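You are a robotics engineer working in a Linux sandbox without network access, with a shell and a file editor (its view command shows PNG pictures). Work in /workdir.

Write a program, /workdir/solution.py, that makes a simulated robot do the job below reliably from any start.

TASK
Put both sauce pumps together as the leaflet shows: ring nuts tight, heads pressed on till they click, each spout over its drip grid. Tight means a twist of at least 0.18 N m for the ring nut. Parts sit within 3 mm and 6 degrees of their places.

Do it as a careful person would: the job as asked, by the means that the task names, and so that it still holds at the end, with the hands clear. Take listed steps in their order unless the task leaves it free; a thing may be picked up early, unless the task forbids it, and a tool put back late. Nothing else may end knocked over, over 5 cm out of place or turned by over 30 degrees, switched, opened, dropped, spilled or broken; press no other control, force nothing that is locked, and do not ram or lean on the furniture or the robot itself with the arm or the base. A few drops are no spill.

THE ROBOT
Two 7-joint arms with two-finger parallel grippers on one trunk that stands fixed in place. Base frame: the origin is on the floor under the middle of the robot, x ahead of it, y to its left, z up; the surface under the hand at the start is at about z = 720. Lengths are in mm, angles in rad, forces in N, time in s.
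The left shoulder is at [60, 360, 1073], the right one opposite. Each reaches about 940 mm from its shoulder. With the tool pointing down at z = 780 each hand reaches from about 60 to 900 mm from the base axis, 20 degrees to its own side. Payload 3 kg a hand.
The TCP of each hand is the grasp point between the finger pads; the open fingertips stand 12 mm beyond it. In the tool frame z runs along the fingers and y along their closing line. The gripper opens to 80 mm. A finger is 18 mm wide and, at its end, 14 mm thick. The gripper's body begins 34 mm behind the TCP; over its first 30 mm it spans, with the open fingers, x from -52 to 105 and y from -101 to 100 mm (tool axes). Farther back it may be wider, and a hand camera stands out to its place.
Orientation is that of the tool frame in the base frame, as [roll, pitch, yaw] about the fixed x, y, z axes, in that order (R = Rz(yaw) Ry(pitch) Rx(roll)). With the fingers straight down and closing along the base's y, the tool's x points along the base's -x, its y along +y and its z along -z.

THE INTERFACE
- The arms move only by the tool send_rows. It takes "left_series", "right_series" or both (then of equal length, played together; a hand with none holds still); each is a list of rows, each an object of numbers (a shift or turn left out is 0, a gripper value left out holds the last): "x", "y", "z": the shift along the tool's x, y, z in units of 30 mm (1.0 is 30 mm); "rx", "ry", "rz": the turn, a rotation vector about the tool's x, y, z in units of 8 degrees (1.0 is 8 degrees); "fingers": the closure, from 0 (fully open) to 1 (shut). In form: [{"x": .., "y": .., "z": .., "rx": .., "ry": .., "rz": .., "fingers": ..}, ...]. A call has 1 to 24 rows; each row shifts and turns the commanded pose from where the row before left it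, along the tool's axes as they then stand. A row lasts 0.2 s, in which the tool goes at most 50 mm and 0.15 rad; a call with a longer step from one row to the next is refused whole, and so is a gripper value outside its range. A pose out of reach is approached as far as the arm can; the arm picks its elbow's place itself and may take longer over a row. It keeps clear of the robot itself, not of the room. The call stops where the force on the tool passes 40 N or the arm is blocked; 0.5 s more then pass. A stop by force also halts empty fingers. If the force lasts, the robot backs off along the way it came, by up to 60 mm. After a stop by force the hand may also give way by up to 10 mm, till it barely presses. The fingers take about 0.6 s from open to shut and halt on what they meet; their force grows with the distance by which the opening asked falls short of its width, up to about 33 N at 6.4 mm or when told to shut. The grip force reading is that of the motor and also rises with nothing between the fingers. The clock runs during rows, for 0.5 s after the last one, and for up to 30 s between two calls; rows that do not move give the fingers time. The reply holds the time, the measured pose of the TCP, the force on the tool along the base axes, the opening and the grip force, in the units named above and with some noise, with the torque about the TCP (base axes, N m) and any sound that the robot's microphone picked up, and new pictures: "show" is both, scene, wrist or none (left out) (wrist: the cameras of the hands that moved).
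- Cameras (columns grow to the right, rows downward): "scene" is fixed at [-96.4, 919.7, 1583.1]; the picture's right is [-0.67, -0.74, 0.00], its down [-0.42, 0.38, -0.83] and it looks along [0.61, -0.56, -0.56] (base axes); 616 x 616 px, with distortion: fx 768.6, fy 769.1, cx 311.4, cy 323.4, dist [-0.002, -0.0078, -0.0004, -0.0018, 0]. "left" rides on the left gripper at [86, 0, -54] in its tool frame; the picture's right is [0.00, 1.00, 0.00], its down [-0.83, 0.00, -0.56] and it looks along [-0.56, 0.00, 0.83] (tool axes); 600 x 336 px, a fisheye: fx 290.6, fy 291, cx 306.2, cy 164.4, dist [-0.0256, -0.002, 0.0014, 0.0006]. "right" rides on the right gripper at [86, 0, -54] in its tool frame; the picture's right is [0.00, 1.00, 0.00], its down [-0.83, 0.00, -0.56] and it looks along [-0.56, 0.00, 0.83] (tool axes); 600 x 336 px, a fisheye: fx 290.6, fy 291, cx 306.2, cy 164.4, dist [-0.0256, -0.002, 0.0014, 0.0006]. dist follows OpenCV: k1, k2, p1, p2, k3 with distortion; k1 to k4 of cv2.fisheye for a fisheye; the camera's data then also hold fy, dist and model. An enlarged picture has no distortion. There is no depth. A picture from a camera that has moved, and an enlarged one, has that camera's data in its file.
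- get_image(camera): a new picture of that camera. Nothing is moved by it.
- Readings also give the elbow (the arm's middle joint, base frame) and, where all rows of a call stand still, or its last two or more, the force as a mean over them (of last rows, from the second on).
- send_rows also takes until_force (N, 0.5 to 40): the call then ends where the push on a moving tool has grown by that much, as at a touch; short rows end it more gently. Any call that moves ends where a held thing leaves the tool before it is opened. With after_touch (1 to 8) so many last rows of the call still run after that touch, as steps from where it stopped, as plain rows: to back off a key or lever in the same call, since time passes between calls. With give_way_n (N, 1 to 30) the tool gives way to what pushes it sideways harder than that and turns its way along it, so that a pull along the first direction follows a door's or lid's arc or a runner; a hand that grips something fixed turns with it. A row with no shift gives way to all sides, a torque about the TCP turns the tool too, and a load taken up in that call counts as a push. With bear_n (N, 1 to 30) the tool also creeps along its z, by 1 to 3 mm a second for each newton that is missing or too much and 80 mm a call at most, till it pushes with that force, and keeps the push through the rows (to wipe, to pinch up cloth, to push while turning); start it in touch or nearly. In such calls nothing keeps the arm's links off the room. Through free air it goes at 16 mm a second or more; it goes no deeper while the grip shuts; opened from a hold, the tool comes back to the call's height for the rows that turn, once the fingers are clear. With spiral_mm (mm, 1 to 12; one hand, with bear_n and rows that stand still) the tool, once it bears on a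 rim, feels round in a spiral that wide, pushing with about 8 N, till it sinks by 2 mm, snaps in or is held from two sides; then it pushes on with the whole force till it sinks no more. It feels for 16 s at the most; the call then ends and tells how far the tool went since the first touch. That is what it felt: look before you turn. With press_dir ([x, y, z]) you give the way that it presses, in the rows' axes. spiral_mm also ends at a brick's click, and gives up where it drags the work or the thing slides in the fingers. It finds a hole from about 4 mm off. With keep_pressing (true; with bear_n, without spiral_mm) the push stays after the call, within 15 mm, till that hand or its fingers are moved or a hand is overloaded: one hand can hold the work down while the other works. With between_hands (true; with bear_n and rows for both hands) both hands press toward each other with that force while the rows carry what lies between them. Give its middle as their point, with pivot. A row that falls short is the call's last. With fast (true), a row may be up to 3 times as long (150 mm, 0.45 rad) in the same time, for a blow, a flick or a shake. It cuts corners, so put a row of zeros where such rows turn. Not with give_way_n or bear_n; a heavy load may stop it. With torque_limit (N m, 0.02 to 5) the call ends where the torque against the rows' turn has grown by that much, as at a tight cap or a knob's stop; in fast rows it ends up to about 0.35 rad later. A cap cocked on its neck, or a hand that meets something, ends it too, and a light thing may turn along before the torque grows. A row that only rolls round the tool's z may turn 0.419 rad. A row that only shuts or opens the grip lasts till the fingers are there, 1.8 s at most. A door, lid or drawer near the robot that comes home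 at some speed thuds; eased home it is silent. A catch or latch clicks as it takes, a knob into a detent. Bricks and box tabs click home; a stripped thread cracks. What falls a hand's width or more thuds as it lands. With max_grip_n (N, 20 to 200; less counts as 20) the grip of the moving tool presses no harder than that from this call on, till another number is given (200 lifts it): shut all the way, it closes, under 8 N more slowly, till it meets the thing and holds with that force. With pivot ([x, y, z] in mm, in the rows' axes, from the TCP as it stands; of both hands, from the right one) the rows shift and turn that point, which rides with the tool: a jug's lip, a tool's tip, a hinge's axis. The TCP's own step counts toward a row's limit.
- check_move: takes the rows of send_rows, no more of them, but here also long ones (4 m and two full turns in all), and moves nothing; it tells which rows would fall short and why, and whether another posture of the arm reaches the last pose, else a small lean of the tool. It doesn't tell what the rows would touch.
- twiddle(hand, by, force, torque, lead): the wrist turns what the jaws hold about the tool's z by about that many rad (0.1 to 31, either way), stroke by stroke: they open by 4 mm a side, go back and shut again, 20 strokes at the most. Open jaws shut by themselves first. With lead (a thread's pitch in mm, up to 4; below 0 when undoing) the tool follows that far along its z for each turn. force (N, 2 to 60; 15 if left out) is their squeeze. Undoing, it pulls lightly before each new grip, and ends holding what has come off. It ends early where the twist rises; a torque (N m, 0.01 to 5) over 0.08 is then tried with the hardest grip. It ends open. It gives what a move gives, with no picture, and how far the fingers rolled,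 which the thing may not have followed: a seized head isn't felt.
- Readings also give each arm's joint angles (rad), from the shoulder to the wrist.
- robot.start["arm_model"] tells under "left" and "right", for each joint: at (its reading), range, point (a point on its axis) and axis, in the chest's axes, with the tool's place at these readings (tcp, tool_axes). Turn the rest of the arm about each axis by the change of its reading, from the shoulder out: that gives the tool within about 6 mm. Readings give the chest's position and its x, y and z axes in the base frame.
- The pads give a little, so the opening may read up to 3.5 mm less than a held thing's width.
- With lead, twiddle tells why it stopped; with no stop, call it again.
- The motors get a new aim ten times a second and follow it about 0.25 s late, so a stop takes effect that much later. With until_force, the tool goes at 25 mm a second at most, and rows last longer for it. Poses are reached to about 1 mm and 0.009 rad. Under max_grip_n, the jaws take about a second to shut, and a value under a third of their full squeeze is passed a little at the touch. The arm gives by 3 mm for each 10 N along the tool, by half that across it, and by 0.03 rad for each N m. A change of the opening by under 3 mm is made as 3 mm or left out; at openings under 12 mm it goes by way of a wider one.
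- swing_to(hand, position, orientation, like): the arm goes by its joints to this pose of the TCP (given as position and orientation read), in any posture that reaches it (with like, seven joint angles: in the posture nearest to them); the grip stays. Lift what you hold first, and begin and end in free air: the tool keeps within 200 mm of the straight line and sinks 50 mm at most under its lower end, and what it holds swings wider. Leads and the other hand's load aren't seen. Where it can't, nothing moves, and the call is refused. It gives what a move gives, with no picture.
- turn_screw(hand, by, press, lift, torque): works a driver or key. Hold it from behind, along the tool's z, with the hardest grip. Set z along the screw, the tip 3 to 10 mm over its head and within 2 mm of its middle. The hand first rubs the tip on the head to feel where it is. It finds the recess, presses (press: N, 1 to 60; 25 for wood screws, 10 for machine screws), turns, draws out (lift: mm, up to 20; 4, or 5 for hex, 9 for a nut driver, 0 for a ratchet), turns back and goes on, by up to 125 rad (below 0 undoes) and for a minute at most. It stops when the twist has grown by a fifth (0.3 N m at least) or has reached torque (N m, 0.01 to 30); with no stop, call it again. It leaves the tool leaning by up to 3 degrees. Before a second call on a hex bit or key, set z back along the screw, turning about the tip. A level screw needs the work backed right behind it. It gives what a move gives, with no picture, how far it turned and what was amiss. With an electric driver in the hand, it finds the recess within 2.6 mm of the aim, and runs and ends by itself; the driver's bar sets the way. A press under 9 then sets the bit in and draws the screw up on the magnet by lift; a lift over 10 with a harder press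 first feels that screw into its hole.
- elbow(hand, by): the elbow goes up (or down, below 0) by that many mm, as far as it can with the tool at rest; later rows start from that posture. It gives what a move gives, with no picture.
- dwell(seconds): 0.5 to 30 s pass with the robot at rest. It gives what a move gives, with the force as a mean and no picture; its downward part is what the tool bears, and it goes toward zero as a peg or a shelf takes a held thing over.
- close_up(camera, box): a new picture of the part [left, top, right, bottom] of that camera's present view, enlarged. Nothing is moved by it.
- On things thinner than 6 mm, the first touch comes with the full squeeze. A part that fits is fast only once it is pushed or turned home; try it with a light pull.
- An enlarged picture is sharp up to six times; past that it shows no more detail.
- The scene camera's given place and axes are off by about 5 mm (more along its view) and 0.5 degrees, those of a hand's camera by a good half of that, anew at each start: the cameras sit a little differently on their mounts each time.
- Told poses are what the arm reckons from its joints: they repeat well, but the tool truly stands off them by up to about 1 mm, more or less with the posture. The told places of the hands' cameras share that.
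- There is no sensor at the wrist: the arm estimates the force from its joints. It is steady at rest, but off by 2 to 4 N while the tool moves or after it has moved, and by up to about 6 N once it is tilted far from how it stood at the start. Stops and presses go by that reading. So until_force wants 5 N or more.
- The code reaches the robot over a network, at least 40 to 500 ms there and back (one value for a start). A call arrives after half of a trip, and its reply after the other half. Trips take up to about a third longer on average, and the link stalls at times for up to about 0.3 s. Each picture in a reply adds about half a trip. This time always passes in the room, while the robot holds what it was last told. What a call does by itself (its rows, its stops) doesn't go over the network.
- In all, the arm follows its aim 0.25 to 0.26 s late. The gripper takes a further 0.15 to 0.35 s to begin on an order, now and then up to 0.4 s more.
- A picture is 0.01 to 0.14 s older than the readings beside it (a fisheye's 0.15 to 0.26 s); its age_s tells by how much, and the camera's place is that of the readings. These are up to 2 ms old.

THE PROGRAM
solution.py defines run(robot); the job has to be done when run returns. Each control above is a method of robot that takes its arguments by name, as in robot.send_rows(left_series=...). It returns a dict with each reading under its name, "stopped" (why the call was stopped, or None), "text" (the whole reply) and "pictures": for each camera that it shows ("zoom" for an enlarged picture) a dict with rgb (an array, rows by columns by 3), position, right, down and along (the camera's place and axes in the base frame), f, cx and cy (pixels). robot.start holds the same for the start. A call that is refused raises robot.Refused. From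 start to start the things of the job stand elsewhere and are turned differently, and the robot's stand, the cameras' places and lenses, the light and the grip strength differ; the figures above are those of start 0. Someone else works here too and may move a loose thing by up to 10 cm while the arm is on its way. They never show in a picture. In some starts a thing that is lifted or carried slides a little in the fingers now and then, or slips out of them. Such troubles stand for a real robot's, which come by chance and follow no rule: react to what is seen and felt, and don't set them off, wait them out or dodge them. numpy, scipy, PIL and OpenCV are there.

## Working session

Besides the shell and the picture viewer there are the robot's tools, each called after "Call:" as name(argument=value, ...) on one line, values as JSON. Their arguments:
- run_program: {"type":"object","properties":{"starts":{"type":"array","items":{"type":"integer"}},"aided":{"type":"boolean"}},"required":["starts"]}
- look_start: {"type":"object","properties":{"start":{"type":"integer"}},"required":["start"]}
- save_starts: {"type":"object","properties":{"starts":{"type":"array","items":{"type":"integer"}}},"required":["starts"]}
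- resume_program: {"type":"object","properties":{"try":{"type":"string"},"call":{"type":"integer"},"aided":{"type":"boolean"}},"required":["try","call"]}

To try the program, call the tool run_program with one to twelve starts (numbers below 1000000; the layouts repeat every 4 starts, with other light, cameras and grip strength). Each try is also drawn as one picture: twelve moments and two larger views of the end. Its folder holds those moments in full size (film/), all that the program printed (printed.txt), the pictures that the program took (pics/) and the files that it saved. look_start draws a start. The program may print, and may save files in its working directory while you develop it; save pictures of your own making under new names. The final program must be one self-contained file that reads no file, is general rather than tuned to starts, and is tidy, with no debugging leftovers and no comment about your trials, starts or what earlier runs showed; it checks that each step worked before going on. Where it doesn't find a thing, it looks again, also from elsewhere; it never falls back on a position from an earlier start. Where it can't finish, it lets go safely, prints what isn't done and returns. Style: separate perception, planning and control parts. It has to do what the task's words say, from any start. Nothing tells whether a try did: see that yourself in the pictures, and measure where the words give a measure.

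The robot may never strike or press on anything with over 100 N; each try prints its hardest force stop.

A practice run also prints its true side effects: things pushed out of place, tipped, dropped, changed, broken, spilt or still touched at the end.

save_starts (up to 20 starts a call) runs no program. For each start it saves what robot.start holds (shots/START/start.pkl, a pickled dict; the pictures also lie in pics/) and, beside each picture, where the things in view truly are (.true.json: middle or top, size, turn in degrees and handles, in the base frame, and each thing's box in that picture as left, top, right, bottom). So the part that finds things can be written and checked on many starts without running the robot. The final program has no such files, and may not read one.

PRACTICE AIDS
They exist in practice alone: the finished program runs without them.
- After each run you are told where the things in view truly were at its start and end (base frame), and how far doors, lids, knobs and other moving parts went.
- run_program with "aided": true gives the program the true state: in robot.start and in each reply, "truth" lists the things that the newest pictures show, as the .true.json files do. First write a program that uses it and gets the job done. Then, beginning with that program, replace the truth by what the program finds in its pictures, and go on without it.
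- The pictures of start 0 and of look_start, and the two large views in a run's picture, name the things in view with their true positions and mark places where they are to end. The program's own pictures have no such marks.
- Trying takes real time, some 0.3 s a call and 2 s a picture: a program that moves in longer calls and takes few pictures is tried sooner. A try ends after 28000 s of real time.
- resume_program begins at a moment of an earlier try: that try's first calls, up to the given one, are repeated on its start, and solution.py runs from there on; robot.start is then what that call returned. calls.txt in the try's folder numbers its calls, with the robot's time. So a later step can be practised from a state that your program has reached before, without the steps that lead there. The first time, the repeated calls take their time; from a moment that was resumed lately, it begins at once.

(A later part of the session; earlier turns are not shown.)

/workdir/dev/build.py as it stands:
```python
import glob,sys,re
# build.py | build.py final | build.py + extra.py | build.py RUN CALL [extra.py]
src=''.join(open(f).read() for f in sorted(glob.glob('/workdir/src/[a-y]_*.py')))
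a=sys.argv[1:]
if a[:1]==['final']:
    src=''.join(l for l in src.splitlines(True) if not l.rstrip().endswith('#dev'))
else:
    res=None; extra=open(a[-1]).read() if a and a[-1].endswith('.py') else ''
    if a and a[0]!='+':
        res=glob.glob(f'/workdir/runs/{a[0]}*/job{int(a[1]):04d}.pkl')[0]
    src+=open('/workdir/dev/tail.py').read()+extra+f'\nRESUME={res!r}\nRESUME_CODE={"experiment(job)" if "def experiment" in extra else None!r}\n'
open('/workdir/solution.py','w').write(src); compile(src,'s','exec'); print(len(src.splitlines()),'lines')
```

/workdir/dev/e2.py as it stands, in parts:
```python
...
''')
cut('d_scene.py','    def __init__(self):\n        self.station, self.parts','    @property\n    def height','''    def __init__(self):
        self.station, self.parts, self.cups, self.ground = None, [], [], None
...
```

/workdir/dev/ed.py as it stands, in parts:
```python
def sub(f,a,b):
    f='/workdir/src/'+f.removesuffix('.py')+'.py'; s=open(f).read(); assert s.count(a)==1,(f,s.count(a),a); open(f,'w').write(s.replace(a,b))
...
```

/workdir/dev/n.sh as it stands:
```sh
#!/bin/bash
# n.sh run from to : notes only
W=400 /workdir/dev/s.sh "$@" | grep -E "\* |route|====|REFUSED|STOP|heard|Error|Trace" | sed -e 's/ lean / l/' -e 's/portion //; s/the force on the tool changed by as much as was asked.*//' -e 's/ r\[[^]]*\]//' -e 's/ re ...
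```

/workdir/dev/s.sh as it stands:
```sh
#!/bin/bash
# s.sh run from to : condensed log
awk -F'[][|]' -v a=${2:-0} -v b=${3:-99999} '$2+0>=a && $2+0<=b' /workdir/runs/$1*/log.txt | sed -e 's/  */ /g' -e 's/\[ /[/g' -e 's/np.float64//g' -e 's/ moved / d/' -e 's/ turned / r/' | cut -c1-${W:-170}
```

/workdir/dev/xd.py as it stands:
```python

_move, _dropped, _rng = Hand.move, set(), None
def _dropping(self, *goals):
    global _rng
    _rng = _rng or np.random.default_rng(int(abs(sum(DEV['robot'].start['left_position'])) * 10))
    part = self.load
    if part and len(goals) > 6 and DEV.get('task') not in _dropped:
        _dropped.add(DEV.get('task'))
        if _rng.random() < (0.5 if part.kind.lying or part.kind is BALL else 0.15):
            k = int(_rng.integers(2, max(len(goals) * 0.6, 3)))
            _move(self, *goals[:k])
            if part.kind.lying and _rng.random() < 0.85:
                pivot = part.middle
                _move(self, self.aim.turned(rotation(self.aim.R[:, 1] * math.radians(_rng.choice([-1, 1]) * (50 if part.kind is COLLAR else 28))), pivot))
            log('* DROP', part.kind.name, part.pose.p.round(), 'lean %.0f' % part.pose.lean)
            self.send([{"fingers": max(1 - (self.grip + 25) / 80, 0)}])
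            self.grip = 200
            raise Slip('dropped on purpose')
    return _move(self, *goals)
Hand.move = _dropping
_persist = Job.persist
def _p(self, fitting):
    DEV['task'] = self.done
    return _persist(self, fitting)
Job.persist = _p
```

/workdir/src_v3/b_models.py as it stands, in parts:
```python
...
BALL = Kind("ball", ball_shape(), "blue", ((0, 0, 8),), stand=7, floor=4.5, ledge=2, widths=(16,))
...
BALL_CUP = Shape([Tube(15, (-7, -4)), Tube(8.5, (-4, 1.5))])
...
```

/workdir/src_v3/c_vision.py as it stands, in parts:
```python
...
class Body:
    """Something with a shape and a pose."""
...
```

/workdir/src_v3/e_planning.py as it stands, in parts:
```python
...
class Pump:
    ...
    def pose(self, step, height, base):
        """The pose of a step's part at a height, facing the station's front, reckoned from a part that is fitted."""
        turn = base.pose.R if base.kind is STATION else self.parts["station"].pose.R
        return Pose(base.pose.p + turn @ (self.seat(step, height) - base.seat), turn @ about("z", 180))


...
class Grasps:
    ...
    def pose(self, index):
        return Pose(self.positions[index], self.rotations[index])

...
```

Call:
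run_program(starts=[32,33,34,35])

```text
start 32: the program ran to its end; ended at 46 s after 36 calls; force stops 0; side effects: none; picture: runs/022_start32/film.png
truly, at the start (base frame, mm): sauce station middle [767.0, 184.0, 769.0], turned -87.0 degrees; drip grid middle [618.0, 369.0, 730.0], turned -89.0 degrees; pump lid middle [864.0, 407.0, 738.0], turned -76.0 degrees; pump barrel middle [858.0, 547.0, 769.0], turned -106.0 degrees; valve ball middle [590.0, 227.0, 738.0], turned -100.0 degrees; spring middle [775.0, -67.0, 748.0], turned -104.0 degrees; plunger middle [733.0, 469.0, 762.0], turned -91.0 degrees; portion collar middle [755.0, 16.0, 729.0], turned -83.0 degrees; drip grid middle [617.0, 45.0, 730.0], turned -71.0 degrees; pump lid middle [866.0, -31.0, 738.0], turned -95.0 degrees; pump barrel middle [853.0, -172.0, 769.0], turned -101.0 degrees; valve ball middle [582.0, 184.0, 738.0], turned -100.0 degrees; spring middle [711.0, -128.0, 748.0], turned -108.0 degrees; plunger middle [796.0, 568.0, 762.0], turned -99.0 degrees; portion collar middle [715.0, 33.0, 729.0], turned -85.0 degrees; ring nut middle [714.0, 388.0, 736.0], turned -116.0 degrees
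truly, at the end (base frame, mm): sauce station middle [767.0, 184.0, 769.0], turned -87.0 degrees; drip grid middle [618.0, 369.0, 730.0], turned -89.0 degrees; pump lid middle [864.0, 407.0, 738.0], turned -76.0 degrees; pump barrel middle [858.0, 547.0, 769.0], turned -106.0 degrees; valve ball middle [590.0, 227.0, 738.0], turned -100.0 degrees; spring middle [775.0, -67.0, 748.0], turned -104.0 degrees; plunger middle [733.0, 469.0, 762.0], turned -91.0 degrees; portion collar middle [755.0, 16.0, 729.0], turned -83.0 degrees; drip grid middle [617.0, 45.0, 730.0], turned -71.0 degrees; pump lid middle [866.0, -31.0, 738.0], turned -95.0 degrees; pump barrel middle [853.0, -172.0, 769.0], turned -101.0 degrees; valve ball middle [582.0, 184.0, 738.0], turned -100.0 degrees; spring middle [711.0, -128.0, 748.0], turned -108.0 degrees; plunger middle [796.0, 568.0, 762.0], turned -99.0 degrees; portion collar middle [715.0, 33.0, 729.0], turned -85.0 degrees; ring nut middle [714.0, 388.0, 736.0], turned -116.0 degrees
hand.mount.p)) for hand in self.hands])
    ~~~~~~~~~~~~~~~~~~~^^^^^^^^^^^^^^^^^^^^^^^^^^^^^^^^^^^^^^^^^^^^^^^^^^^^^^^^^^^^^^^^^^
  File "solution.py", line 949, in discover
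    self.add_missing(views, *self.area, fallen=False)
    ~~~~~~~~~~~~~~~~^^^^^^^^^^^^^^^^^^^^^^^^^^^^^^^^^
  File "solution.py", line 938, in add_missing
    self.cups += [Body(BALL_CUP, part.pose)] * (abs(part.pose.p[2] - self.height - BALL.stand) < 0.5)
                 ~~~~~~~~~~~~~~~~~~~~~~~~~~~~^~~~~~~~~~~~~~~~~~~~~~~~~~~~~~~~~~~~~~~~~~~~~~~~~~~~~~~~
TypeError: can't multiply sequence by non-int of type 'numpy.bool'

start 33: the program ran to its end; ended at 38 s after 36 calls; force stops 0; side effects: none; picture: runs/022_start33/film.png
truly, at the start (base frame, mm): sauce station middle [790.0, 208.0, 769.0], turned -94.0 degrees; drip grid middle [637.0, 274.0, 730.0], turned -101.0 degrees; pump lid middle [845.0, 405.0, 738.0], turned -87.0 degrees; pump barrel middle [945.0, 540.0, 766.0], turned -116.0 degrees; valve ball middle [586.0, 194.0, 738.0], turned -70.0 degrees; spring middle [789.0, -148.0, 748.0], turned -104.0 degrees; plunger middle [707.0, 564.0, 762.0], turned -64.0 degrees; portion collar middle [741.0, 28.0, 729.0], turned -104.0 degrees; drip grid middle [607.0, 67.0, 730.0], turned -87.0 degrees; pump lid middle [844.0, -31.0, 738.0], turned -72.0 degrees; pump barrel middle [868.0, -183.0, 769.0], turned -94.0 degrees; valve ball middle [602.0, 152.0, 738.0], turned -70.0 degrees; spring middle [703.0, -140.0, 748.0], turned -72.0 degrees; plunger middle [815.0, 535.0, 762.0], turned -101.0 degrees; portion collar middle [662.0, 57.0, 729.0], turned -104.0 degrees; ring nut middle [741.0, 411.0, 736.0], turned -81.0 degrees
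truly, at the end (base frame, mm): sauce station middle [790.0, 208.0, 769.0], turned -94.0 degrees; drip grid middle [637.0, 274.0, 730.0], turned -101.0 degrees; pump lid middle [845.0, 405.0, 738.0], turned -87.0 degrees; pump barrel middle [945.0, 540.0, 766.0], turned -116.0 degrees; valve ball middle [586.0, 194.0, 738.0], turned -70.0 degrees; spring middle [789.0, -148.0, 748.0], turned -104.0 degrees; plunger middle [707.0, 564.0, 762.0], turned -64.0 degrees; portion collar middle [741.0, 28.0, 729.0], turned -104.0 degrees; drip grid middle [607.0, 67.0, 730.0], turned -87.0 degrees; pump lid middle [844.0, -31.0, 738.0], turned -72.0 degrees; pump barrel middle [868.0, -183.0, 769.0], turned -94.0 degrees; valve ball middle [602.0, 152.0, 738.0], turned -70.0 degrees; spring middle [703.0, -140.0, 748.0], turned -72.0 degrees; plunger middle [815.0, 535.0, 762.0], turned -101.0 degrees; portion collar middle [662.0, 57.0, 729.0], turned -104.0 degrees; ring nut middle [741.0, 411.0, 736.0], turned -81.0 degrees
hand.mount.p)) for hand in self.hands])
    ~~~~~~~~~~~~~~~~~~~^^^^^^^^^^^^^^^^^^^^^^^^^^^^^^^^^^^^^^^^^^^^^^^^^^^^^^^^^^^^^^^^^^
  File "solution.py", line 949, in discover
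    self.add_missing(views, *self.area, fallen=False)
    ~~~~~~~~~~~~~~~~^^^^^^^^^^^^^^^^^^^^^^^^^^^^^^^^^
  File "solution.py", line 938, in add_missing
    self.cups += [Body(BALL_CUP, part.pose)] * (abs(part.pose.p[2] - self.height - BALL.stand) < 0.5)
                 ~~~~~~~~~~~~~~~~~~~~~~~~~~~~^~~~~~~~~~~~~~~~~~~~~~~~~~~~~~~~~~~~~~~~~~~~~~~~~~~~~~~~
TypeError: can't multiply sequence by non-int of type 'numpy.bool'

start 34: the program ran to its end; ended at 53 s after 34 calls; force stops 0; side effects: none; picture: runs/022_start34/film.png
truly, at the start (base frame, mm): sauce station middle [820.0, 188.0, 769.0], turned -104.0 degrees; drip grid middle [598.0, 346.0, 730.0], turned -91.0 degrees; pump lid middle [890.0, 416.0, 738.0], turned -94.0 degrees; pump barrel middle [875.0, 562.0, 769.0], turned -89.0 degrees; valve ball middle [588.0, 192.0, 738.0], turned -56.0 degrees; spring middle [779.0, -140.0, 748.0], turned -113.0 degrees; plunger middle [785.0, 425.0, 762.0], turned -121.0 degrees; portion collar middle [779.0, 5.0, 729.0], turned -111.0 degrees; drip grid middle [620.0, 86.0, 730.0], turned -89.0 degrees; pump lid middle [879.0, -42.0, 738.0], turned -94.0 degrees; pump barrel middle [888.0, -143.0, 769.0], turned -125.0 degrees; valve ball middle [613.0, 155.0, 738.0], turned -56.0 degrees; spring middle [779.0, -188.0, 748.0], turned -98.0 degrees; plunger middle [746.0, 534.0, 762.0], turned -57.0 degrees; portion collar middle [731.0, 16.0, 729.0], turned -74.0 degrees; ring nut middle [700.0, 368.0, 736.0], turned -88.0 degrees
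truly, at the end (base frame, mm): sauce station middle [820.0, 188.0, 769.0], turned -104.0 degrees; drip grid middle [598.0, 346.0, 730.0], turned -91.0 degrees; pump lid middle [890.0, 416.0, 738.0], turned -94.0 degrees; pump barrel middle [875.0, 562.0, 769.0], turned -89.0 degrees; valve ball middle [588.0, 192.0, 738.0], turned -56.0 degrees; spring middle [779.0, -140.0, 748.0], turned -113.0 degrees; plunger middle [785.0, 425.0, 762.0], turned -121.0 degrees; portion collar middle [779.0, 5.0, 729.0], turned -111.0 degrees; drip grid middle [620.0, 86.0, 730.0], turned -89.0 degrees; pump lid middle [879.0, -42.0, 738.0], turned -94.0 degrees; pump barrel middle [888.0, -143.0, 769.0], turned -125.0 degrees; valve ball middle [613.0, 155.0, 738.0], turned -56.0 degrees; spring middle [779.0, -188.0, 748.0], turned -98.0 degrees; plunger middle [746.0, 534.0, 762.0], turned -57.0 degrees; portion collar middle [731.0, 16.0, 729.0], turned -74.0 degrees; ring nut middle [700.0, 368.0, 736.0], turned -88.0 degrees
hand.mount.p)) for hand in self.hands])
    ~~~~~~~~~~~~~~~~~~~^^^^^^^^^^^^^^^^^^^^^^^^^^^^^^^^^^^^^^^^^^^^^^^^^^^^^^^^^^^^^^^^^^
  File "solution.py", line 949, in discover
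    self.add_missing(views, *self.area, fallen=False)
    ~~~~~~~~~~~~~~~~^^^^^^^^^^^^^^^^^^^^^^^^^^^^^^^^^
  File "solution.py", line 938, in add_missing
    self.cups += [Body(BALL_CUP, part.pose)] * (abs(part.pose.p[2] - self.height - BALL.stand) < 0.5)
                 ~~~~~~~~~~~~~~~~~~~~~~~~~~~~^~~~~~~~~~~~~~~~~~~~~~~~~~~~~~~~~~~~~~~~~~~~~~~~~~~~~~~~
TypeError: can't multiply sequence by non-int of type 'numpy.bool'

start 35: the program ran to its end; ended at 41 s after 34 calls; force stops 0; side effects: none; picture: runs/022_start35/film.png
truly, at the start (base frame, mm): sauce station middle [816.0, 198.0, 769.0], turned -96.0 degrees; drip grid middle [641.0, 326.0, 730.0], turned -64.0 degrees; pump lid middle [881.0, 426.0, 738.0], turned -99.0 degrees; pump barrel middle [886.0, 535.0, 769.0], turned -103.0 degrees; valve ball middle [632.0, 204.0, 738.0], turned -110.0 degrees; spring middle [796.0, -148.0, 748.0], turned -65.0 degrees; plunger middle [734.0, 559.0, 762.0], turned -104.0 degrees; portion collar middle [740.0, -3.0, 729.0], turned -105.0 degrees; drip grid middle [611.0, 75.0, 730.0], turned -83.0 degrees; pump lid middle [871.0, -20.0, 738.0], turned -102.0 degrees; pump barrel middle [858.0, -142.0, 769.0], turned -61.0 degrees; valve ball middle [617.0, 163.0, 738.0], turned -110.0 degrees; spring middle [751.0, -177.0, 748.0], turned -85.0 degrees; plunger middle [802.0, 573.0, 762.0], turned -89.0 degrees; portion collar middle [673.0, 108.0, 729.0], turned -89.0 degrees; ring nut middle [764.0, 422.0, 736.0], turned -58.0 degrees
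truly, at the end (base frame, mm): sauce station middle [816.0, 198.0, 769.0], turned -96.0 degrees; drip grid middle [641.0, 326.0, 730.0], turned -64.0 degrees; pump lid middle [881.0, 426.0, 738.0], turned -99.0 degrees; pump barrel middle [886.0, 535.0, 769.0], turned -103.0 degrees; valve ball middle [632.0, 204.0, 738.0], turned -110.0 degrees; spring middle [796.0, -148.0, 748.0], turned -65.0 degrees; plunger middle [734.0, 559.0, 762.0], turned -104.0 degrees; portion collar middle [740.0, -3.0, 729.0], turned -105.0 degrees; drip grid middle [611.0, 75.0, 730.0], turned -83.0 degrees; pump lid middle [871.0, -20.0, 738.0], turned -102.0 degrees; pump barrel middle [858.0, -142.0, 769.0], turned -61.0 degrees; valve ball middle [617.0, 163.0, 738.0], turned -110.0 degrees; spring middle [751.0, -177.0, 748.0], turned -85.0 degrees; plunger middle [802.0, 573.0, 762.0], turned -89.0 degrees; portion collar middle [673.0, 108.0, 729.0], turned -89.0 degrees; ring nut middle [764.0, 422.0, 736.0], turned -58.0 degrees
hand.mount.p)) for hand in self.hands])
    ~~~~~~~~~~~~~~~~~~~^^^^^^^^^^^^^^^^^^^^^^^^^^^^^^^^^^^^^^^^^^^^^^^^^^^^^^^^^^^^^^^^^^
  File "solution.py", line 949, in discover
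    self.add_missing(views, *self.area, fallen=False)
    ~~~~~~~~~~~~~~~~^^^^^^^^^^^^^^^^^^^^^^^^^^^^^^^^^
  File "solution.py", line 938, in add_missing
    self.cups += [Body(BALL_CUP, part.pose)] * (abs(part.pose.p[2] - self.height - BALL.stand) < 0.5)
                 ~~~~~~~~~~~~~~~~~~~~~~~~~~~~^~~~~~~~~~~~~~~~~~~~~~~~~~~~~~~~~~~~~~~~~~~~~~~~~~~~~~~~
TypeError: can't multiply sequence by non-int of type 'numpy.bool'
```

```bash
cd /workdir/dev; python3 - <<'E'
from ed import *
sub('d_scene.py',"""                        self.cups += [Body(BALL_CUP, part.pose)] * (abs(part.pose.p[2] - self.height - BALL.stand) < 0.5)
""","""                        if kind is BALL and abs(part.pose.p[2] - self.height - BALL.stand) < 0.5:
                            self.cups.append(Body(BALL_CUP, part.pose))
""")
E
cat ed.py; grep -n "\] \* (\|\] \* self\|\] \* bool" ../src/*; cd ..; python3 dev/build.py + dev/xd.py
```

```text
def sub(f,a,b):
    f='/workdir/src/'+f.removesuffix('.py')+'.py'; s=open(f).read(); assert s.count(a)==1,(f,s.count(a),a); open(f,'w').write(s.replace(a,b))
def cut(f,start,end,new):
    f='/workdir/src/'+f.removesuffix('.py')+'.py'; s=open(f).read(); i=s.index(start); j=s.index(end,i) if end else len(s); open(f,'w').write(s[:i]+new+s[j:])
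../src/b_models.py:116:        return [Pose(self.stand * UP)] + [Pose()] * bool(self.stand) + [fallen] * bool(self.lying)
../src/d_scene.py:226:        return [(STATION, 1)] * self.astray + [(kind, count) for kind, count in counts if count > 0]
../src/e_planning.py:197:        yaws, tilts = np.arange(0, 360, self.yaw_step), [*range(-60, 61, 5)] + [-90, -75, 75, 90] * bool(kind.lying)
../src/e_planning.py:259:        return rolled.min(0), np.array(self.turns())[rolled.argmin(0)] * self.yaw_step
../src/h_job.py:84:        slide, passed = self.hand.hold @ self.transfer.grasp, [self.guide] * (self.step.guide == "plunger")
2329 lines
```

Call:
run_program(starts=[32,33,34,35])

```text
start 32: the program ran to its end; ended at 923 s after 605 calls; force stops 0; side effects: none; picture: runs/023_start32/film.png
truly, at the start (base frame, mm): sauce station middle [767.0, 184.0, 769.0], turned -87.0 degrees; drip grid middle [618.0, 369.0, 730.0], turned -89.0 degrees; pump lid middle [864.0, 407.0, 738.0], turned -76.0 degrees; pump barrel middle [858.0, 547.0, 769.0], turned -106.0 degrees; valve ball middle [590.0, 227.0, 738.0], turned -100.0 degrees; spring middle [775.0, -67.0, 748.0], turned -104.0 degrees; plunger middle [733.0, 469.0, 762.0], turned -91.0 degrees; portion collar middle [755.0, 16.0, 729.0], turned -83.0 degrees; drip grid middle [617.0, 45.0, 730.0], turned -71.0 degrees; pump lid middle [866.0, -31.0, 738.0], turned -95.0 degrees; pump barrel middle [853.0, -172.0, 769.0], turned -101.0 degrees; valve ball middle [582.0, 184.0, 738.0], turned -100.0 degrees; spring middle [711.0, -128.0, 748.0], turned -108.0 degrees; plunger middle [796.0, 568.0, 762.0], turned -99.0 degrees; portion collar middle [715.0, 33.0, 729.0], turned -85.0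 degrees; ring nut middle [714.0, 388.0, 736.0], turned -116.0 degrees
truly, at the end (base frame, mm): sauce station middle [767.0, 184.0, 769.0], turned -87.0 degrees; drip grid middle [713.0, 124.0, 738.0], turned -87.0 degrees; pump lid middle [793.0, 243.0, 823.0], turned -87.0 degrees; pump barrel middle [799.0, 127.0, 805.0], turned 168.0 degrees; valve ball middle [799.0, 127.0, 769.0], turned 50.0 degrees; spring middle [738.0, -9.0, 741.0], turned -83.0 degrees; plunger middle [733.0, 469.0, 762.0], turned -91.0 degrees; portion collar middle [755.0, 16.0, 729.0], turned -83.0 degrees; drip grid middle [707.0, 238.0, 738.0], turned -86.0 degrees; pump lid middle [799.0, 127.0, 823.0], turned -87.0 degrees; pump barrel middle [793.0, 242.0, 805.0], turned -48.0 degrees; valve ball middle [793.0, 242.0, 769.0], turned 20.0 degrees; spring middle [792.0, 243.0, 791.0], turned -85.0 degrees; plunger middle [796.0, 568.0, 762.0], turned -99.0 degrees; portion collar middle [715.0, 33.0, 729.0], turned -85.0 degrees; ring nut middle [714.0, 388.0, 736.0], turned -116.0 degrees
barrel of the yellow pump: dropped on purpose
spring of the yellow pump: dropped on purpose
spring of the yellow pump: the spring is not where it was
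spring of the yellow pump: the right fingers shut to 0 mm on a part of 24 mm
spring of the yellow pump: the right fingers shut to 0 mm on a part of 24 mm
spring of the yellow pump: the fingers met something beside the spring
spring of the yellow pump: the right fingers shut to 0 mm on a part of 24 mm
spring of the yellow pump: the spring is not where it was
spring of the yellow pump: the right fingers shut to 0 mm on a part of 24 mm
Stopped: the spring could not be fitted.
Not done: spring of the yellow pump, plunger of the red pump, plunger of the yellow pump, ring nut of the red pump, ring nut of the yellow pump, collar of the red pump, collar of the yellow pump, head of the red pump, head of the yellow pump

start 33: the program ran to its end; ended at 1302 s after 907 calls; force stops 2, the hardest at 42 N; side effects: none; picture: runs/023_start33/film.png
truly, at the start (base frame, mm): sauce station middle [790.0, 208.0, 769.0], turned -94.0 degrees; drip grid middle [637.0, 274.0, 730.0], turned -101.0 degrees; pump lid middle [845.0, 405.0, 738.0], turned -87.0 degrees; pump barrel middle [945.0, 540.0, 766.0], turned -116.0 degrees; valve ball middle [586.0, 194.0, 738.0], turned -70.0 degrees; spring middle [789.0, -148.0, 748.0], turned -104.0 degrees; plunger middle [707.0, 564.0, 762.0], turned -64.0 degrees; portion collar middle [741.0, 28.0, 729.0], turned -104.0 degrees; drip grid middle [607.0, 67.0, 730.0], turned -87.0 degrees; pump lid middle [844.0, -31.0, 738.0], turned -72.0 degrees; pump barrel middle [868.0, -183.0, 769.0], turned -94.0 degrees; valve ball middle [602.0, 152.0, 738.0], turned -70.0 degrees; spring middle [703.0, -140.0, 748.0], turned -72.0 degrees; plunger middle [815.0, 535.0, 762.0], turned -101.0 degrees; portion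 collar middle [662.0, 57.0, 729.0], turned -104.0 degrees; ring nut middle [741.0, 411.0, 736.0], turned -81.0 degrees
truly, at the end (base frame, mm): sauce station middle [790.0, 209.0, 769.0], turned -94.0 degrees; drip grid middle [728.0, 155.0, 738.0], turned -94.0 degrees; pump lid middle [822.0, 264.0, 823.0], turned -4.0 degrees; pump barrel middle [945.0, 540.0, 766.0], turned -116.0 degrees; valve ball middle [586.0, 194.0, 738.0], turned -70.0 degrees; spring middle [789.0, -148.0, 748.0], turned -104.0 degrees; plunger middle [707.0, 564.0, 762.0], turned -64.0 degrees; portion collar middle [741.0, 28.0, 729.0], turned -104.0 degrees; drip grid middle [735.0, 270.0, 738.0], turned -94.0 degrees; pump lid middle [619.0, 69.0, 744.0], turned -89.0 degrees; pump barrel middle [868.0, -183.0, 769.0], turned -94.0 degrees; valve ball middle [602.0, 152.0, 738.0], turned -70.0 degrees; spring middle [703.0, -140.0, 748.0], turned -72.0 degrees; plunger middle [815.0, 535.0, 762.0], turned -101.0 degrees; portion collar middle [662.0, 57.0, 729.0], turned -104.0 degrees; ring nut middle [741.0, 411.0, 736.0], turned -81.0 degrees
lid of the yellow pump: dropped on purpose
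lid of the yellow pump: no lid is to be seen
lid of the yellow pump: no lid is to be seen
lid of the yellow pump: no lid is to be seen
lid of the yellow pump: no lid is to be seen
lid of the yellow pump: no lid is to be seen
lid of the yellow pump: no lid is to be seen
lid of the yellow pump: no lid is to be seen
Stopped: the lid could not be fitted.
Not done: lid of the yellow pump, barrel of the red pump, barrel of the yellow pump, ball of the red pump, ball of the yellow pump, spring of the red pump, spring of the yellow pump, plunger of the red pump, plunger of the yellow pump, ring nut of the red pump, ring nut of the yellow pump, collar of the red pump, collar of the yellow pump, head of the red pump, head of the yellow pump

start 34: the program ran to its end; ended at 2014 s after 1080 calls; force stops 0; side effects: none; picture: runs/023_start34/film.png
truly, at the start (base frame, mm): sauce station middle [820.0, 188.0, 769.0], turned -104.0 degrees; drip grid middle [598.0, 346.0, 730.0], turned -91.0 degrees; pump lid middle [890.0, 416.0, 738.0], turned -94.0 degrees; pump barrel middle [875.0, 562.0, 769.0], turned -89.0 degrees; valve ball middle [588.0, 192.0, 738.0], turned -56.0 degrees; spring middle [779.0, -140.0, 748.0], turned -113.0 degrees; plunger middle [785.0, 425.0, 762.0], turned -121.0 degrees; portion collar middle [779.0, 5.0, 729.0], turned -111.0 degrees; drip grid middle [620.0, 86.0, 730.0], turned -89.0 degrees; pump lid middle [879.0, -42.0, 738.0], turned -94.0 degrees; pump barrel middle [888.0, -143.0, 769.0], turned -125.0 degrees; valve ball middle [613.0, 155.0, 738.0], turned -56.0 degrees; spring middle [779.0, -188.0, 748.0], turned -98.0 degrees; plunger middle [746.0, 534.0, 762.0], turned -57.0 degrees; portion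 collar middle [731.0, 16.0, 729.0], turned -74.0 degrees; ring nut middle [700.0, 368.0, 736.0], turned -88.0 degrees
truly, at the end (base frame, mm): sauce station middle [820.0, 188.0, 769.0], turned -104.0 degrees; drip grid middle [749.0, 146.0, 738.0], turned -104.0 degrees; pump lid middle [862.0, 237.0, 823.0], turned -105.0 degrees; pump barrel middle [862.0, 237.0, 805.0], turned -117.0 degrees; valve ball middle [862.0, 237.0, 769.0], turned 89.0 degrees; spring middle [863.0, 237.0, 791.0], turned -120.0 degrees; plunger middle [862.0, 237.0, 856.0], turned -141.0 degrees; portion collar middle [862.0, 237.0, 861.0], turned -174.0 degrees; drip grid middle [777.0, 258.0, 738.0], turned -104.0 degrees; pump lid middle [833.0, 125.0, 823.0], turned 75.0 degrees; pump barrel middle [833.0, 124.0, 805.0], turned -96.0 degrees; valve ball middle [833.0, 124.0, 769.0], turned -166.0 degrees; spring middle [834.0, 124.0, 791.0], turned -98.0 degrees; plunger middle [833.0, 124.0, 856.0], turned -31.0 degrees; portion collar middle [833.0, 124.0, 861.0], turned -86.0 degrees; ring nut middle [862.0, 237.0, 842.0], turned 39.0 degrees
lid of the yellow pump: dropped on purpose
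barrel of the yellow pump: dropped on purpose
ball of the red pump: dropped on purpose
plunger of the red pump: dropped on purpose
collar of the red pump: dropped on purpose
collar of the yellow pump: dropped on purpose
Both pumps are put together.

start 35: the program ran to its end; ended at 2180 s after 1115 calls; force stops 0; side effects: none; picture: runs/023_start35/film.png
truly, at the start (base frame, mm): sauce station middle [816.0, 198.0, 769.0], turned -96.0 degrees; drip grid middle [641.0, 326.0, 730.0], turned -64.0 degrees; pump lid middle [881.0, 426.0, 738.0], turned -99.0 degrees; pump barrel middle [886.0, 535.0, 769.0], turned -103.0 degrees; valve ball middle [632.0, 204.0, 738.0], turned -110.0 degrees; spring middle [796.0, -148.0, 748.0], turned -65.0 degrees; plunger middle [734.0, 559.0, 762.0], turned -104.0 degrees; portion collar middle [740.0, -3.0, 729.0], turned -105.0 degrees; drip grid middle [611.0, 75.0, 730.0], turned -83.0 degrees; pump lid middle [871.0, -20.0, 738.0], turned -102.0 degrees; pump barrel middle [858.0, -142.0, 769.0], turned -61.0 degrees; valve ball middle [617.0, 163.0, 738.0], turned -110.0 degrees; spring middle [751.0, -177.0, 748.0], turned -85.0 degrees; plunger middle [802.0, 573.0, 762.0], turned -89.0 degrees; portion collar middle [673.0, 108.0, 729.0], turned -89.0 degrees; ring nut middle [764.0, 422.0, 736.0], turned -58.0 degrees
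truly, at the end (base frame, mm): sauce station middle [816.0, 198.0, 769.0], turned -96.0 degrees; drip grid middle [753.0, 147.0, 738.0], turned -97.0 degrees; pump lid middle [851.0, 254.0, 823.0], turned 174.0 degrees; pump barrel middle [852.0, 254.0, 805.0], turned -129.0 degrees; valve ball middle [632.0, 204.0, 738.0], turned -110.0 degrees; spring middle [796.0, -148.0, 748.0], turned -65.0 degrees; plunger middle [734.0, 559.0, 762.0], turned -104.0 degrees; portion collar middle [740.0, -3.0, 729.0], turned -105.0 degrees; drip grid middle [764.0, 262.0, 738.0], turned -97.0 degrees; pump lid middle [839.0, 138.0, 823.0], turned 175.0 degrees; pump barrel middle [990.0, -488.0, 738.0], turned 77.0 degrees; valve ball middle [617.0, 163.0, 738.0], turned -110.0 degrees; spring middle [751.0, -177.0, 748.0], turned -85.0 degrees; plunger middle [802.0, 573.0, 762.0], turned -89.0 degrees; portion collar middle [673.0, 108.0, 729.0], turned -89.0 degrees; ring nut middle [764.0, 422.0, 736.0], turned -58.0 degrees
lid of the yellow pump: the barrel slipped out of the fingers
barrel of the yellow pump: no barrel is to be seen
barrel of the yellow pump: no barrel is to be seen
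barrel of the yellow pump: no barrel is to be seen
barrel of the yellow pump: no barrel is to be seen
barrel of the yellow pump: no barrel is to be seen
barrel of the yellow pump: no barrel is to be seen
barrel of the yellow pump: no barrel is to be seen
barrel of the yellow pump: no barrel is to be seen
Stopped: the barrel could not be fitted.
Not done: barrel of the yellow pump, ball of the red pump, ball of the yellow pump, spring of the red pump, spring of the yellow pump, plunger of the red pump, plunger of the yellow pump, ring nut of the red pump, ring nut of the yellow pump, collar of the red pump, collar of the yellow pump, head of the red pump, head of the yellow pump
```

```bash
cd /workdir; W=150 dev/n.sh 023_start35 100 260 | head -70
```

```text
[100|141] * datum station 0.95 at [815.9 198.8 723.1] d[-1.6 -0.4 0.4] l0.0 o0100_9
[100|141] * review drip grid 0.79 at [752.3 146.9 730.9] d[-0.2 0.2 -0.2] l0.3 o0100_0
[100|141] * offset [-0.1 0.2 -0.2] across 0.3 along 0.0 yaw -1.4 l0.3
[100|141] ==== checkpoint 2 call 100
[100|141] route lid left cost 5.4 tilt 20 yaw 41->-46 to [850. 254. 808.]
[105|154] * confirm lid 0.90 at [880.5 426.9 722.7] d[-0.7 -0.2 0. ] l0.0 o0105_1
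[112|163] * confirm lid 0.90 at [881.2 426.9 722.7] d[0.7 0. 0. ] l0.0 o0112_2
[118|171] * carry 17 [68. 112. 112. 112. 112. 162.]
[121|177] * in hand lid 0.89 at [851.5 253.8 885.4] d[-0.3 0.9 0.8] l0.2 o0121_3
[121|177] * guide station 0.92 at [815.9 198.7 723. ] d[0. -0.1 0.3] l0.0 o0121_4 exposure 0.48
[124|179] * in hand lid 0.89 at [850.6 253.6 852.6] d[-0.1 0.1 -0.1] l0.3 o0124_5
[124|179] * guide station 0.91 at [815.7 198.8 723. ] d[-0.2 0.1 0.3] l0.0 o0124_6 exposure 0.42
[128|183] * in hand lid 0.82 at [850.3 253.6 822.8] d[0. -0.2 0.3] l0.4 o0128_7
[128|183] * guide station 0.91 at [815.7 198.7 723.2] d[-0. -0. 0.5] l0.0 o0128_8 exposure 0.37
[130|188] send_ l 16 {'until_force': 7.0} [851.2 252.8 834.4] F [-0.5 -2. -0.6] M [0.53 -0.19 0.19] w 41.3 STOP:stopped in row 16 (left hand): 
[130|188] * lowered lid True short 0.9 [-0.5 -2. -0.6]
[135|193] * datum station 0.93 at [815.8 198.7 722.8] d[0.1 -0.1 0.1] l0.0 o0135_9
[135|193] * review lid 0.91 at [850.7 253.6 808. ] d[0.4 0.1 0.2] l0.1 o0135_0
[135|193] * offset [0.3 0.1 0.2] across 0.4 along -0.1 yaw -0.2 l0.1
[135|193] ==== checkpoint 3 call 135
[135|193] route barrel right cost 1.2 tilt 20 yaw 20->30 to [692. 44. 723.]
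[135|193] route lid right cost 10.7 tilt -40 yaw -162->135 to [592. 48. 723.]
[135|193] route lid left cost 1.4 tilt 15 yaw -132->-15 to [592. 48. 723.]
[140|207] * confirm barrel 0.88 at [857.3 -141.3 722.7] d[-1. 1.2 0. ] l0.0 o0140_1
[144|211] * confirm barrel 0.90 at [857.1 -141.8 722.7] d[-0.2 -0.5 0. ] l0.0 o0144_2
[149|218] * SETBACK the barrel slipped out of the fingers
[159|229] * sighting barrel 0.37 at [932.8 -138.5 738.7] d[0. 0. 0.] l87.5 o0159_3
[159|229] * sighting barrel 0.37 at [932.8 -138.5 738.7] d[0. 0. 0.] l87.5 o0159_4
[203|314] * sighting barrel 0.36 at [795.8 224.4 833.7] d[0. 0. 0.] l87.5 o0203_5
[203|314] * sighting barrel 0.32 at [738.4 229.1 761.7] d[0. 0. 0.] l87.5 o0203_6
[203|314] * sighting barrel 0.31 at [631. 592.2 738.7] d[0. 0. 0.] l87.5 o0203_7
[203|314] * sighting barrel 0.31 at [839.6 586.9 738.7] d[0. 0. 0.] l87.5 o0203_8
[203|314] * sighting barrel 0.36 at [795.8 224.4 833.7] d[0. 0. 0.] l87.5 o0203_9
[203|314] * sighting barrel 0.32 at [738.4 229.1 761.7] d[0. 0. 0.] l87.5 o0203_0
[203|314] * sighting barrel 0.31 at [631. 592.2 738.7] d[0. 0. 0.] l87.5 o0203_1
[203|314] * sighting barrel 0.31 at [839.6 586.9 738.7] d[0. 0. 0.] l87.5 o0203_2
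[239|389] * sighting barrel 0.31 at [552.1 -116.2 738.7] d[0. 0. 0.] l87.5 o0239_3
[239|389] * sighting barrel 0.31 at [552.1 -116.2 738.7] d[0. 0. 0.] l87.5 o0239_4
```

View /workdir/runs/023_start35/film.png

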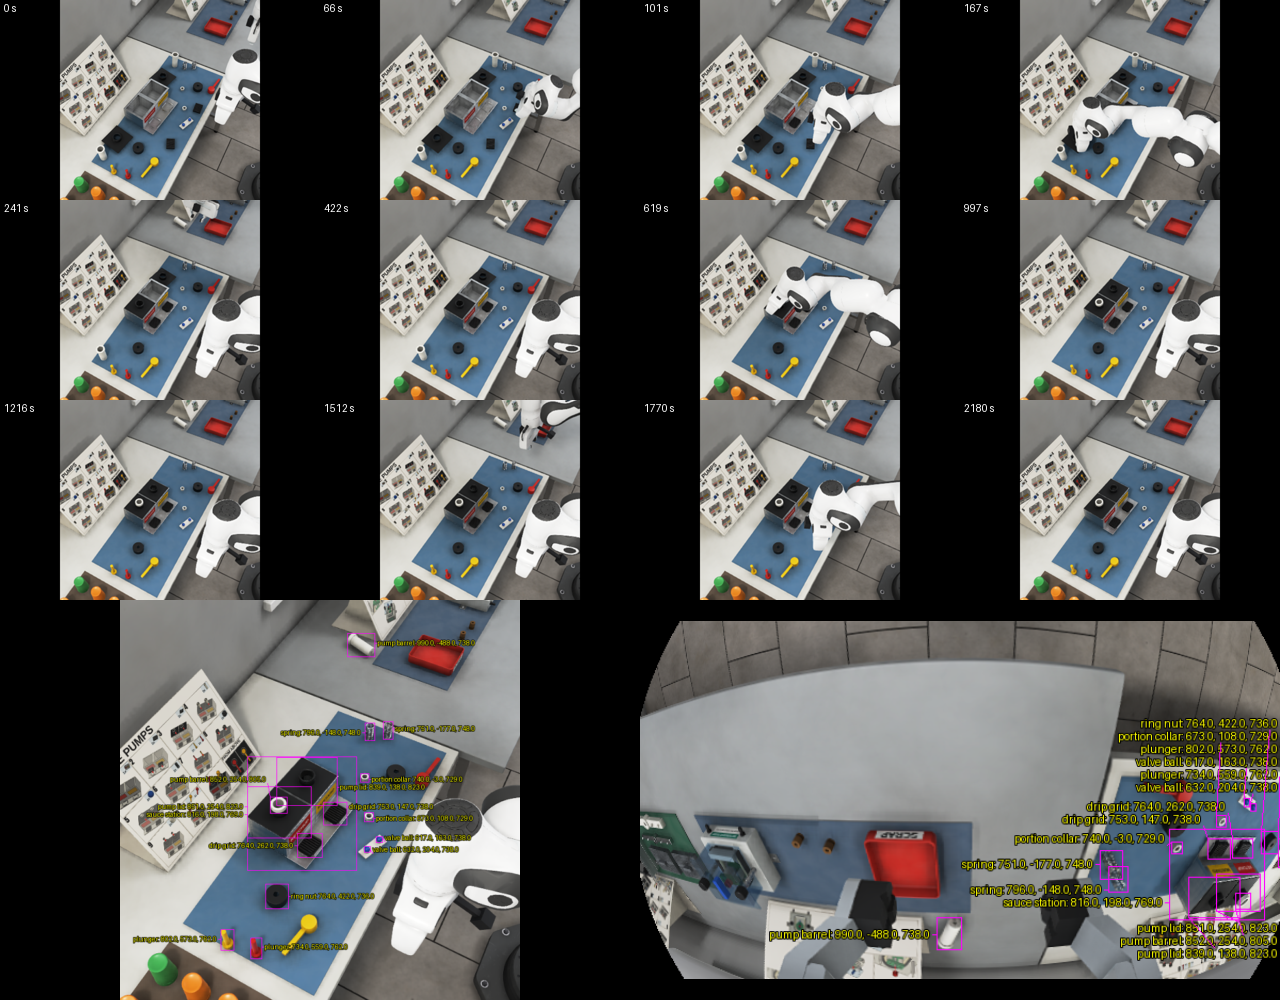

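```bash
cd /workdir; W=260 dev/s.sh 023_start35 140 158; grep -n "slip\|left the\|leav" runs/023_start35/calls.txt | head; sed -n 146,152p runs/023_start35/calls.txt | cut -c1-400
```

```text
[140|207] * confirm barrel 0.88 at [857.3 -141.3 722.7] d[-1. 1.2 0. ] r[-0. -0. -0.] lean 0.0 o0140_1
[141|208] send_ r 1 {'fingers': (0.39)} [806.9 -160.9 931.4] F [-1.5 0.9 2.6] M [-0.25 -0.18 0. ] w 49.0 
[142|210] send_ r 3 [857.2 -141.4 849. ] F [-0.8 1.1 0.9] M [-0.06 0. -0.03] w 49.0 
[144|211] * confirm barrel 0.90 at [857.1 -141.8 722.7] d[-0.2 -0.5 0. ] r[0. -0. -0.] lean 0.0 o0144_2
[145|212] send_ r 1 [856.6 -141.2 840.1] F [-0.7 0.1 2.5] M [-0.09 0.09 0.11] w 49.0 
[146|213] send_ r 1 [857. -142.5 839.5] F [0. 2.3 2.7] M [-0.37 0.14 0.04] w 49.0 
[147|215] send_ r 6 {'until_force': 7.0} [856.9 -142.1 818.8] F [1.1 2.4 1.8] M [-0.33 0.16 0. ] w 49.0 
[148|217] send_ r 1 {'max_grip_n': 200, 'fingers': 1.0} [856.9 -142.3 818.8] F [1.3 1.9 2.9] M [-0.27 0.25 0.06] w 37.4 
[149|218] send_ r 1 [857.2 -142.3 847.3] F [0.4 1.5 0.6] M [-0.13 -0.01 0.15] w 28.8 
[149|218] * SETBACK the barrel slipped out of the fingers
[150|219] send_ r 1 {'fingers': (0.39)} [857.3 -142.5 848.2] F [-1. 3. 1.9] M [-0.21 -0.11 -0.03] w 49.6 
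[151|220] send_ r 1 [856.9 -142.5 863.4] F [-1.3 3.7 0.1] M [-0.46 -0.33 0.03] w 49.6 
[152|222] send_ r 5 [767.4 -174.6 1015.2] F [0.2 1.3 1.2] M [-0.22 -0.03 -0.08] w 49.6 
[156|227] swing r 0 [706.7 -15.4 928.7] F [-0.5 1.3 3.6] M [-0.05 0.11 0.11] w 49.6 [0.6 0.7 -0.1 1.5 -0.1 0.9 1.3]
146 212.9 s send_rows
147 214.8 s send_rows
148 216.7 s send_rows
149 217.6 s send_rows
150 219.1 s send_rows
151 220.0 s send_rows
152 222.2 s send_rows
```

```bash
cd /workdir; for r in runs/0{19,20,21,23}_*; do grep -H -B3 -A1 -E "held thing|left the tool|slipped" $r/log.txt | grep -v "DROP" | sed -e 's/  */ /g' -e 's/runs.//' -e 's/.log.txt//' | cut -c1-230; done | head -80
```

```text
020_start23-[654|826] send_ l 14 [848.8 253.1 864. ] F [-0.8 0.2 0. ] M [ 0.05 -0.17 0.24] w 62.0 
020_start23-[655|826] send_ l 1 [849.4 252.3 864. ] F [-0.9 0.5 -0.3] M [ 0.04 -0.18 0.18] w 62.0 
020_start23-[656|828] send_ l 1 {'max_grip_n': 20, 'fingers': 1.0} [849.1 252.6 864.1] F [-0.6 0.2 -0.1] M [ 0.04 -0.05 0.2 ] w 50.2 
020_start23:[657|833] send_ l 14 {'torque_limit': 0.45} [848.7 251.3 869.1] F [-0.4 1. 4.1] M [0.02 0.09 0.01] w 22.0 STOP:stopped in row 14 (left hand): the held thing left the tool; the commanded pose is now the measured one sto
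020_start23-[658|834] send_ l 1 [848.7 251.9 869.2] F [0.8 0.3 1.1] M [0.09 0.09 0.2 ] w 11.7 
020_start24-[192|291] send_ r 8 {'until_force': 7.0} [861. -34.9 749.6] F [ 0.7 -1.4 2.1] M [ 0.01 0.09 -0.08] w 49.5 
020_start24-[193|293] send_ r 1 {'max_grip_n': 200, 'fingers': 1.0} [860.9 -34.8 749.4] F [ 1.2 -1.1 -0.3] M [ 0.04 0.05 -0.02] w 41.1 
020_start24-[194|294] send_ r 1 [860.3 -34.5 778.5] F [ 2.1 -0.9 0.7] M [-0.02 0.2 0.1 ] w 32.0 
020_start24:[194|294] * SETBACK the lid slipped out of the fingers
020_start24-[195|296] send_ r 1 {'fingers': np.float64(0.36)} [861.3 -34.7 779.5] F [ 0.5 -1.4 0.2] M [-0.02 0.01 0.05] w 51.1 
--
020_start24-[651|951] * twist 80 0.21 - 0.07
020_start24-[652|952] send_ l 1 [792. 244. 865.] F [ 2.5 -0.3 1.2] M [0.12 0.45 0.02] w 61.7 
020_start24-[653|953] send_ l 1 {'max_grip_n': 20, 'fingers': 1.0} [792.1 243.9 866.6] F [ 0.4 -0.4 4. ] M [0.29 0.35 0.04] w 49.3 
020_start24:[654|955] send_ l 14 {'torque_limit': 0.45} [791.6 242.8 869. ] F [0.1 1.8 5.3] M [-0.26 0.23 -0.1 ] w 37.5 STOP:stopped in row 3 (left hand): the held thing left the tool; the commanded pose is now the measured one st
020_start24-[655|956] send_ l 1 [792.3 243.3 868.6] F [ 0.9 -1.4 4.8] M [-0.08 0.23 0.05] w 18.5 
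020_start26-[788|1043] * twist 80 -0.04 - -0.06
020_start26-[789|1046] send_ l 14 [831.1 126.6 864.5] F [ 0.3 1.1 -0.3] M [ 0.03 -0.06 -0.08] w 61.6 
020_start26-[790|1047] send_ l 1 [831.4 125.3 864.9] F [0.9 0.8 1.3] M [ 0.09 0.17 -0.08] w 61.6 
020_start26:[791|1049] send_ l 1 {'max_grip_n': 20, 'fingers': 1.0} [832.1 125.3 868.3] F [ 1.3 -0.9 2.3] M [ 0.21 0.31 -0.02] w 25.6 STOP:stopped in row 1 (left hand): the held thing left the tool; the commanded pose is now the m
020_start26-[791|1049] * SETBACK the left fingers shut to 26 mm on a part of 52 mm
--
020_start26-[808|1072] * twist 80 0.33 - -0.01
020_start26-[809|1073] send_ l 6 [832.1 124.9 864.9] F [1.2 0.2 1.1] M [0.1 0.2 0.06] w 62.4 
020_start26-[810|1074] send_ l 1 [832.1 125.1 864.7] F [1.2 0.1 1.1] M [0.1 0.19 0.08] w 62.4 
020_start26:[811|1076] send_ l 1 {'max_grip_n': 20, 'fingers': 1.0} [832.1 125.8 868.4] F [ 1.9 -1.2 0.2] M [0.31 0.3 0.06] w 26.1 STOP:stopped in row 1 (left hand): the held thing left the tool; the commanded pose is now the meas
020_start26-[811|1076] * SETBACK the left fingers shut to 26 mm on a part of 52 mm
021_start25-[702|1164] send_ l 6 {'until_force': 7.0} [721.7 -31. 749.6] F [ 1.5 -0.2 0.5] M [-0.01 0.1 0.04] w 61.8 
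021_start25-[703|1166] send_ l 1 {'max_grip_n': 200, 'fingers': 1.0} [721.7 -31. 749.7] F [ 1.5 -0.2 -0.2] M [-0.02 0.1 0.05] w 50.7 
021_start25-[704|1167] send_ l 2 [721.9 -31.1 779.4] F [ 0.8 0.4 -0.4] M [-0.14 0.17 0.01] w 50.7 
021_start25:[705|1169] send_ l 7 [721.5 -30.7 916.3] F [ 0.4 -0.3 -0.8] M [0.04 0.12 0.04] w 40.7 STOP:stopped in row 5 (left hand): the held thing left the tool; the commanded pose is now the measured one heard: thud | stopped in
021_start25:[705|1169] * SETBACK the ring nut slipped out of the fingers
021_start25-[706|1171] send_ l 1 {'fingers': np.float64(0.22)} [721.6 -30.3 915.9] F [-0.3 -1.6 -0.6] M [0.1 0.08 0.1 ] w 62.2 
--
021_start25-[863|1475] send_ l 1 {'max_grip_n': 200, 'fingers': 1.0} [741.6 29.3 739.2] F [-0.7 -1.6 -2.3] M [ 0.2 -0.09 0.1 ] w 20.7 
021_start25-[864|1476] send_ l 2 [741.1 30. 769.7] F [ 1.3 -1.4 -1.9] M [0.09 0.16 0.2 ] w 20.7 
021_start25-[865|1479] send_ l 7 [740.8 31.1 975.7] F [ 2.4 2.1 -0.4] M [-0.21 0.17 0.14] w 20.7 
021_start25:[866|1480] swing l 0 [760. 57.8 976.2] F [-0.5 -0.3 -0.2] M [-0.06 -0.05 0.15] w 0.0 STOP:stopped (left hand): the held thing left the tool; the commanded pose is now the measured one heard: thud | stopped (left hand):
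021_start25:[866|1480] * SETBACK the portion collar slipped out of the fingers
021_start25-[867|1482] send_ l 1 {'fingers': np.float64(0.6)} [758.9 56.9 976.1] F [ 2.2 -1.4 -1.1] M [0.08 0.2 0.06] w 31.8 
021_start29-[484|629] send_ l 7 {'until_force': 7.0} [612.1 23.3 768.3] F [-0.7 -1.7 -0.1] M [ 0.16 -0.05 0.16] w 33.6 
021_start29-[485|630] send_ l 1 {'max_grip_n': 200, 'fingers': 1.0} [612. 23.3 768.3] F [-0.8 -1. 0.8] M [ 0.07 -0.06 0.09] w 23.1 
021_start29-[486|631] send_ l 2 [611.9 23. 797.6] F [-0.1 -1.9 -0.3] M [ 0.03 -0.12 -0.14] w 23.1 
021_start29:[487|633] send_ l 6 [611.7 23.3 962.3] F [-1.8 -0.6 1. ] M [-0.01 -0.25 -0.18] w 0.0 STOP:stopped in row 6 (left hand): the held thing left the tool; the commanded pose is now the measured one heard: thud | stopped in 
021_start29:[487|633] * SETBACK the spring slipped out of the fingers
021_start29-[488|635] send_ l 1 {'fingers': np.float64(0.57)} [611.7 23.4 962.6] F [-0.5 -0.8 0.3] M [-0.04 -0.09 -0.1 ] w 33.9 heard: thud, thud 
023_start35-[147|215] send_ r 6 {'until_force': 7.0} [ 856.9 -142.1 818.8] F [1.1 2.4 1.8] M [-0.33 0.16 0. ] w 49.0 
023_start35-[148|217] send_ r 1 {'max_grip_n': 200, 'fingers': 1.0} [ 856.9 -142.3 818.8] F [1.3 1.9 2.9] M [-0.27 0.25 0.06] w 37.4 
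023_start35-[149|218] send_ r 1 [ 857.2 -142.3 847.3] F [0.4 1.5 0.6] M [-0.13 -0.01 0.15] w 28.8 
023_start35:[149|218] * SETBACK the barrel slipped out of the fingers
023_start35-[150|219] send_ r 1 {'fingers': np.float64(0.39)} [ 857.3 -142.5 848.2] F [-1. 3. 1.9] M [-0.21 -0.11 -0.03] w 49.6 
```

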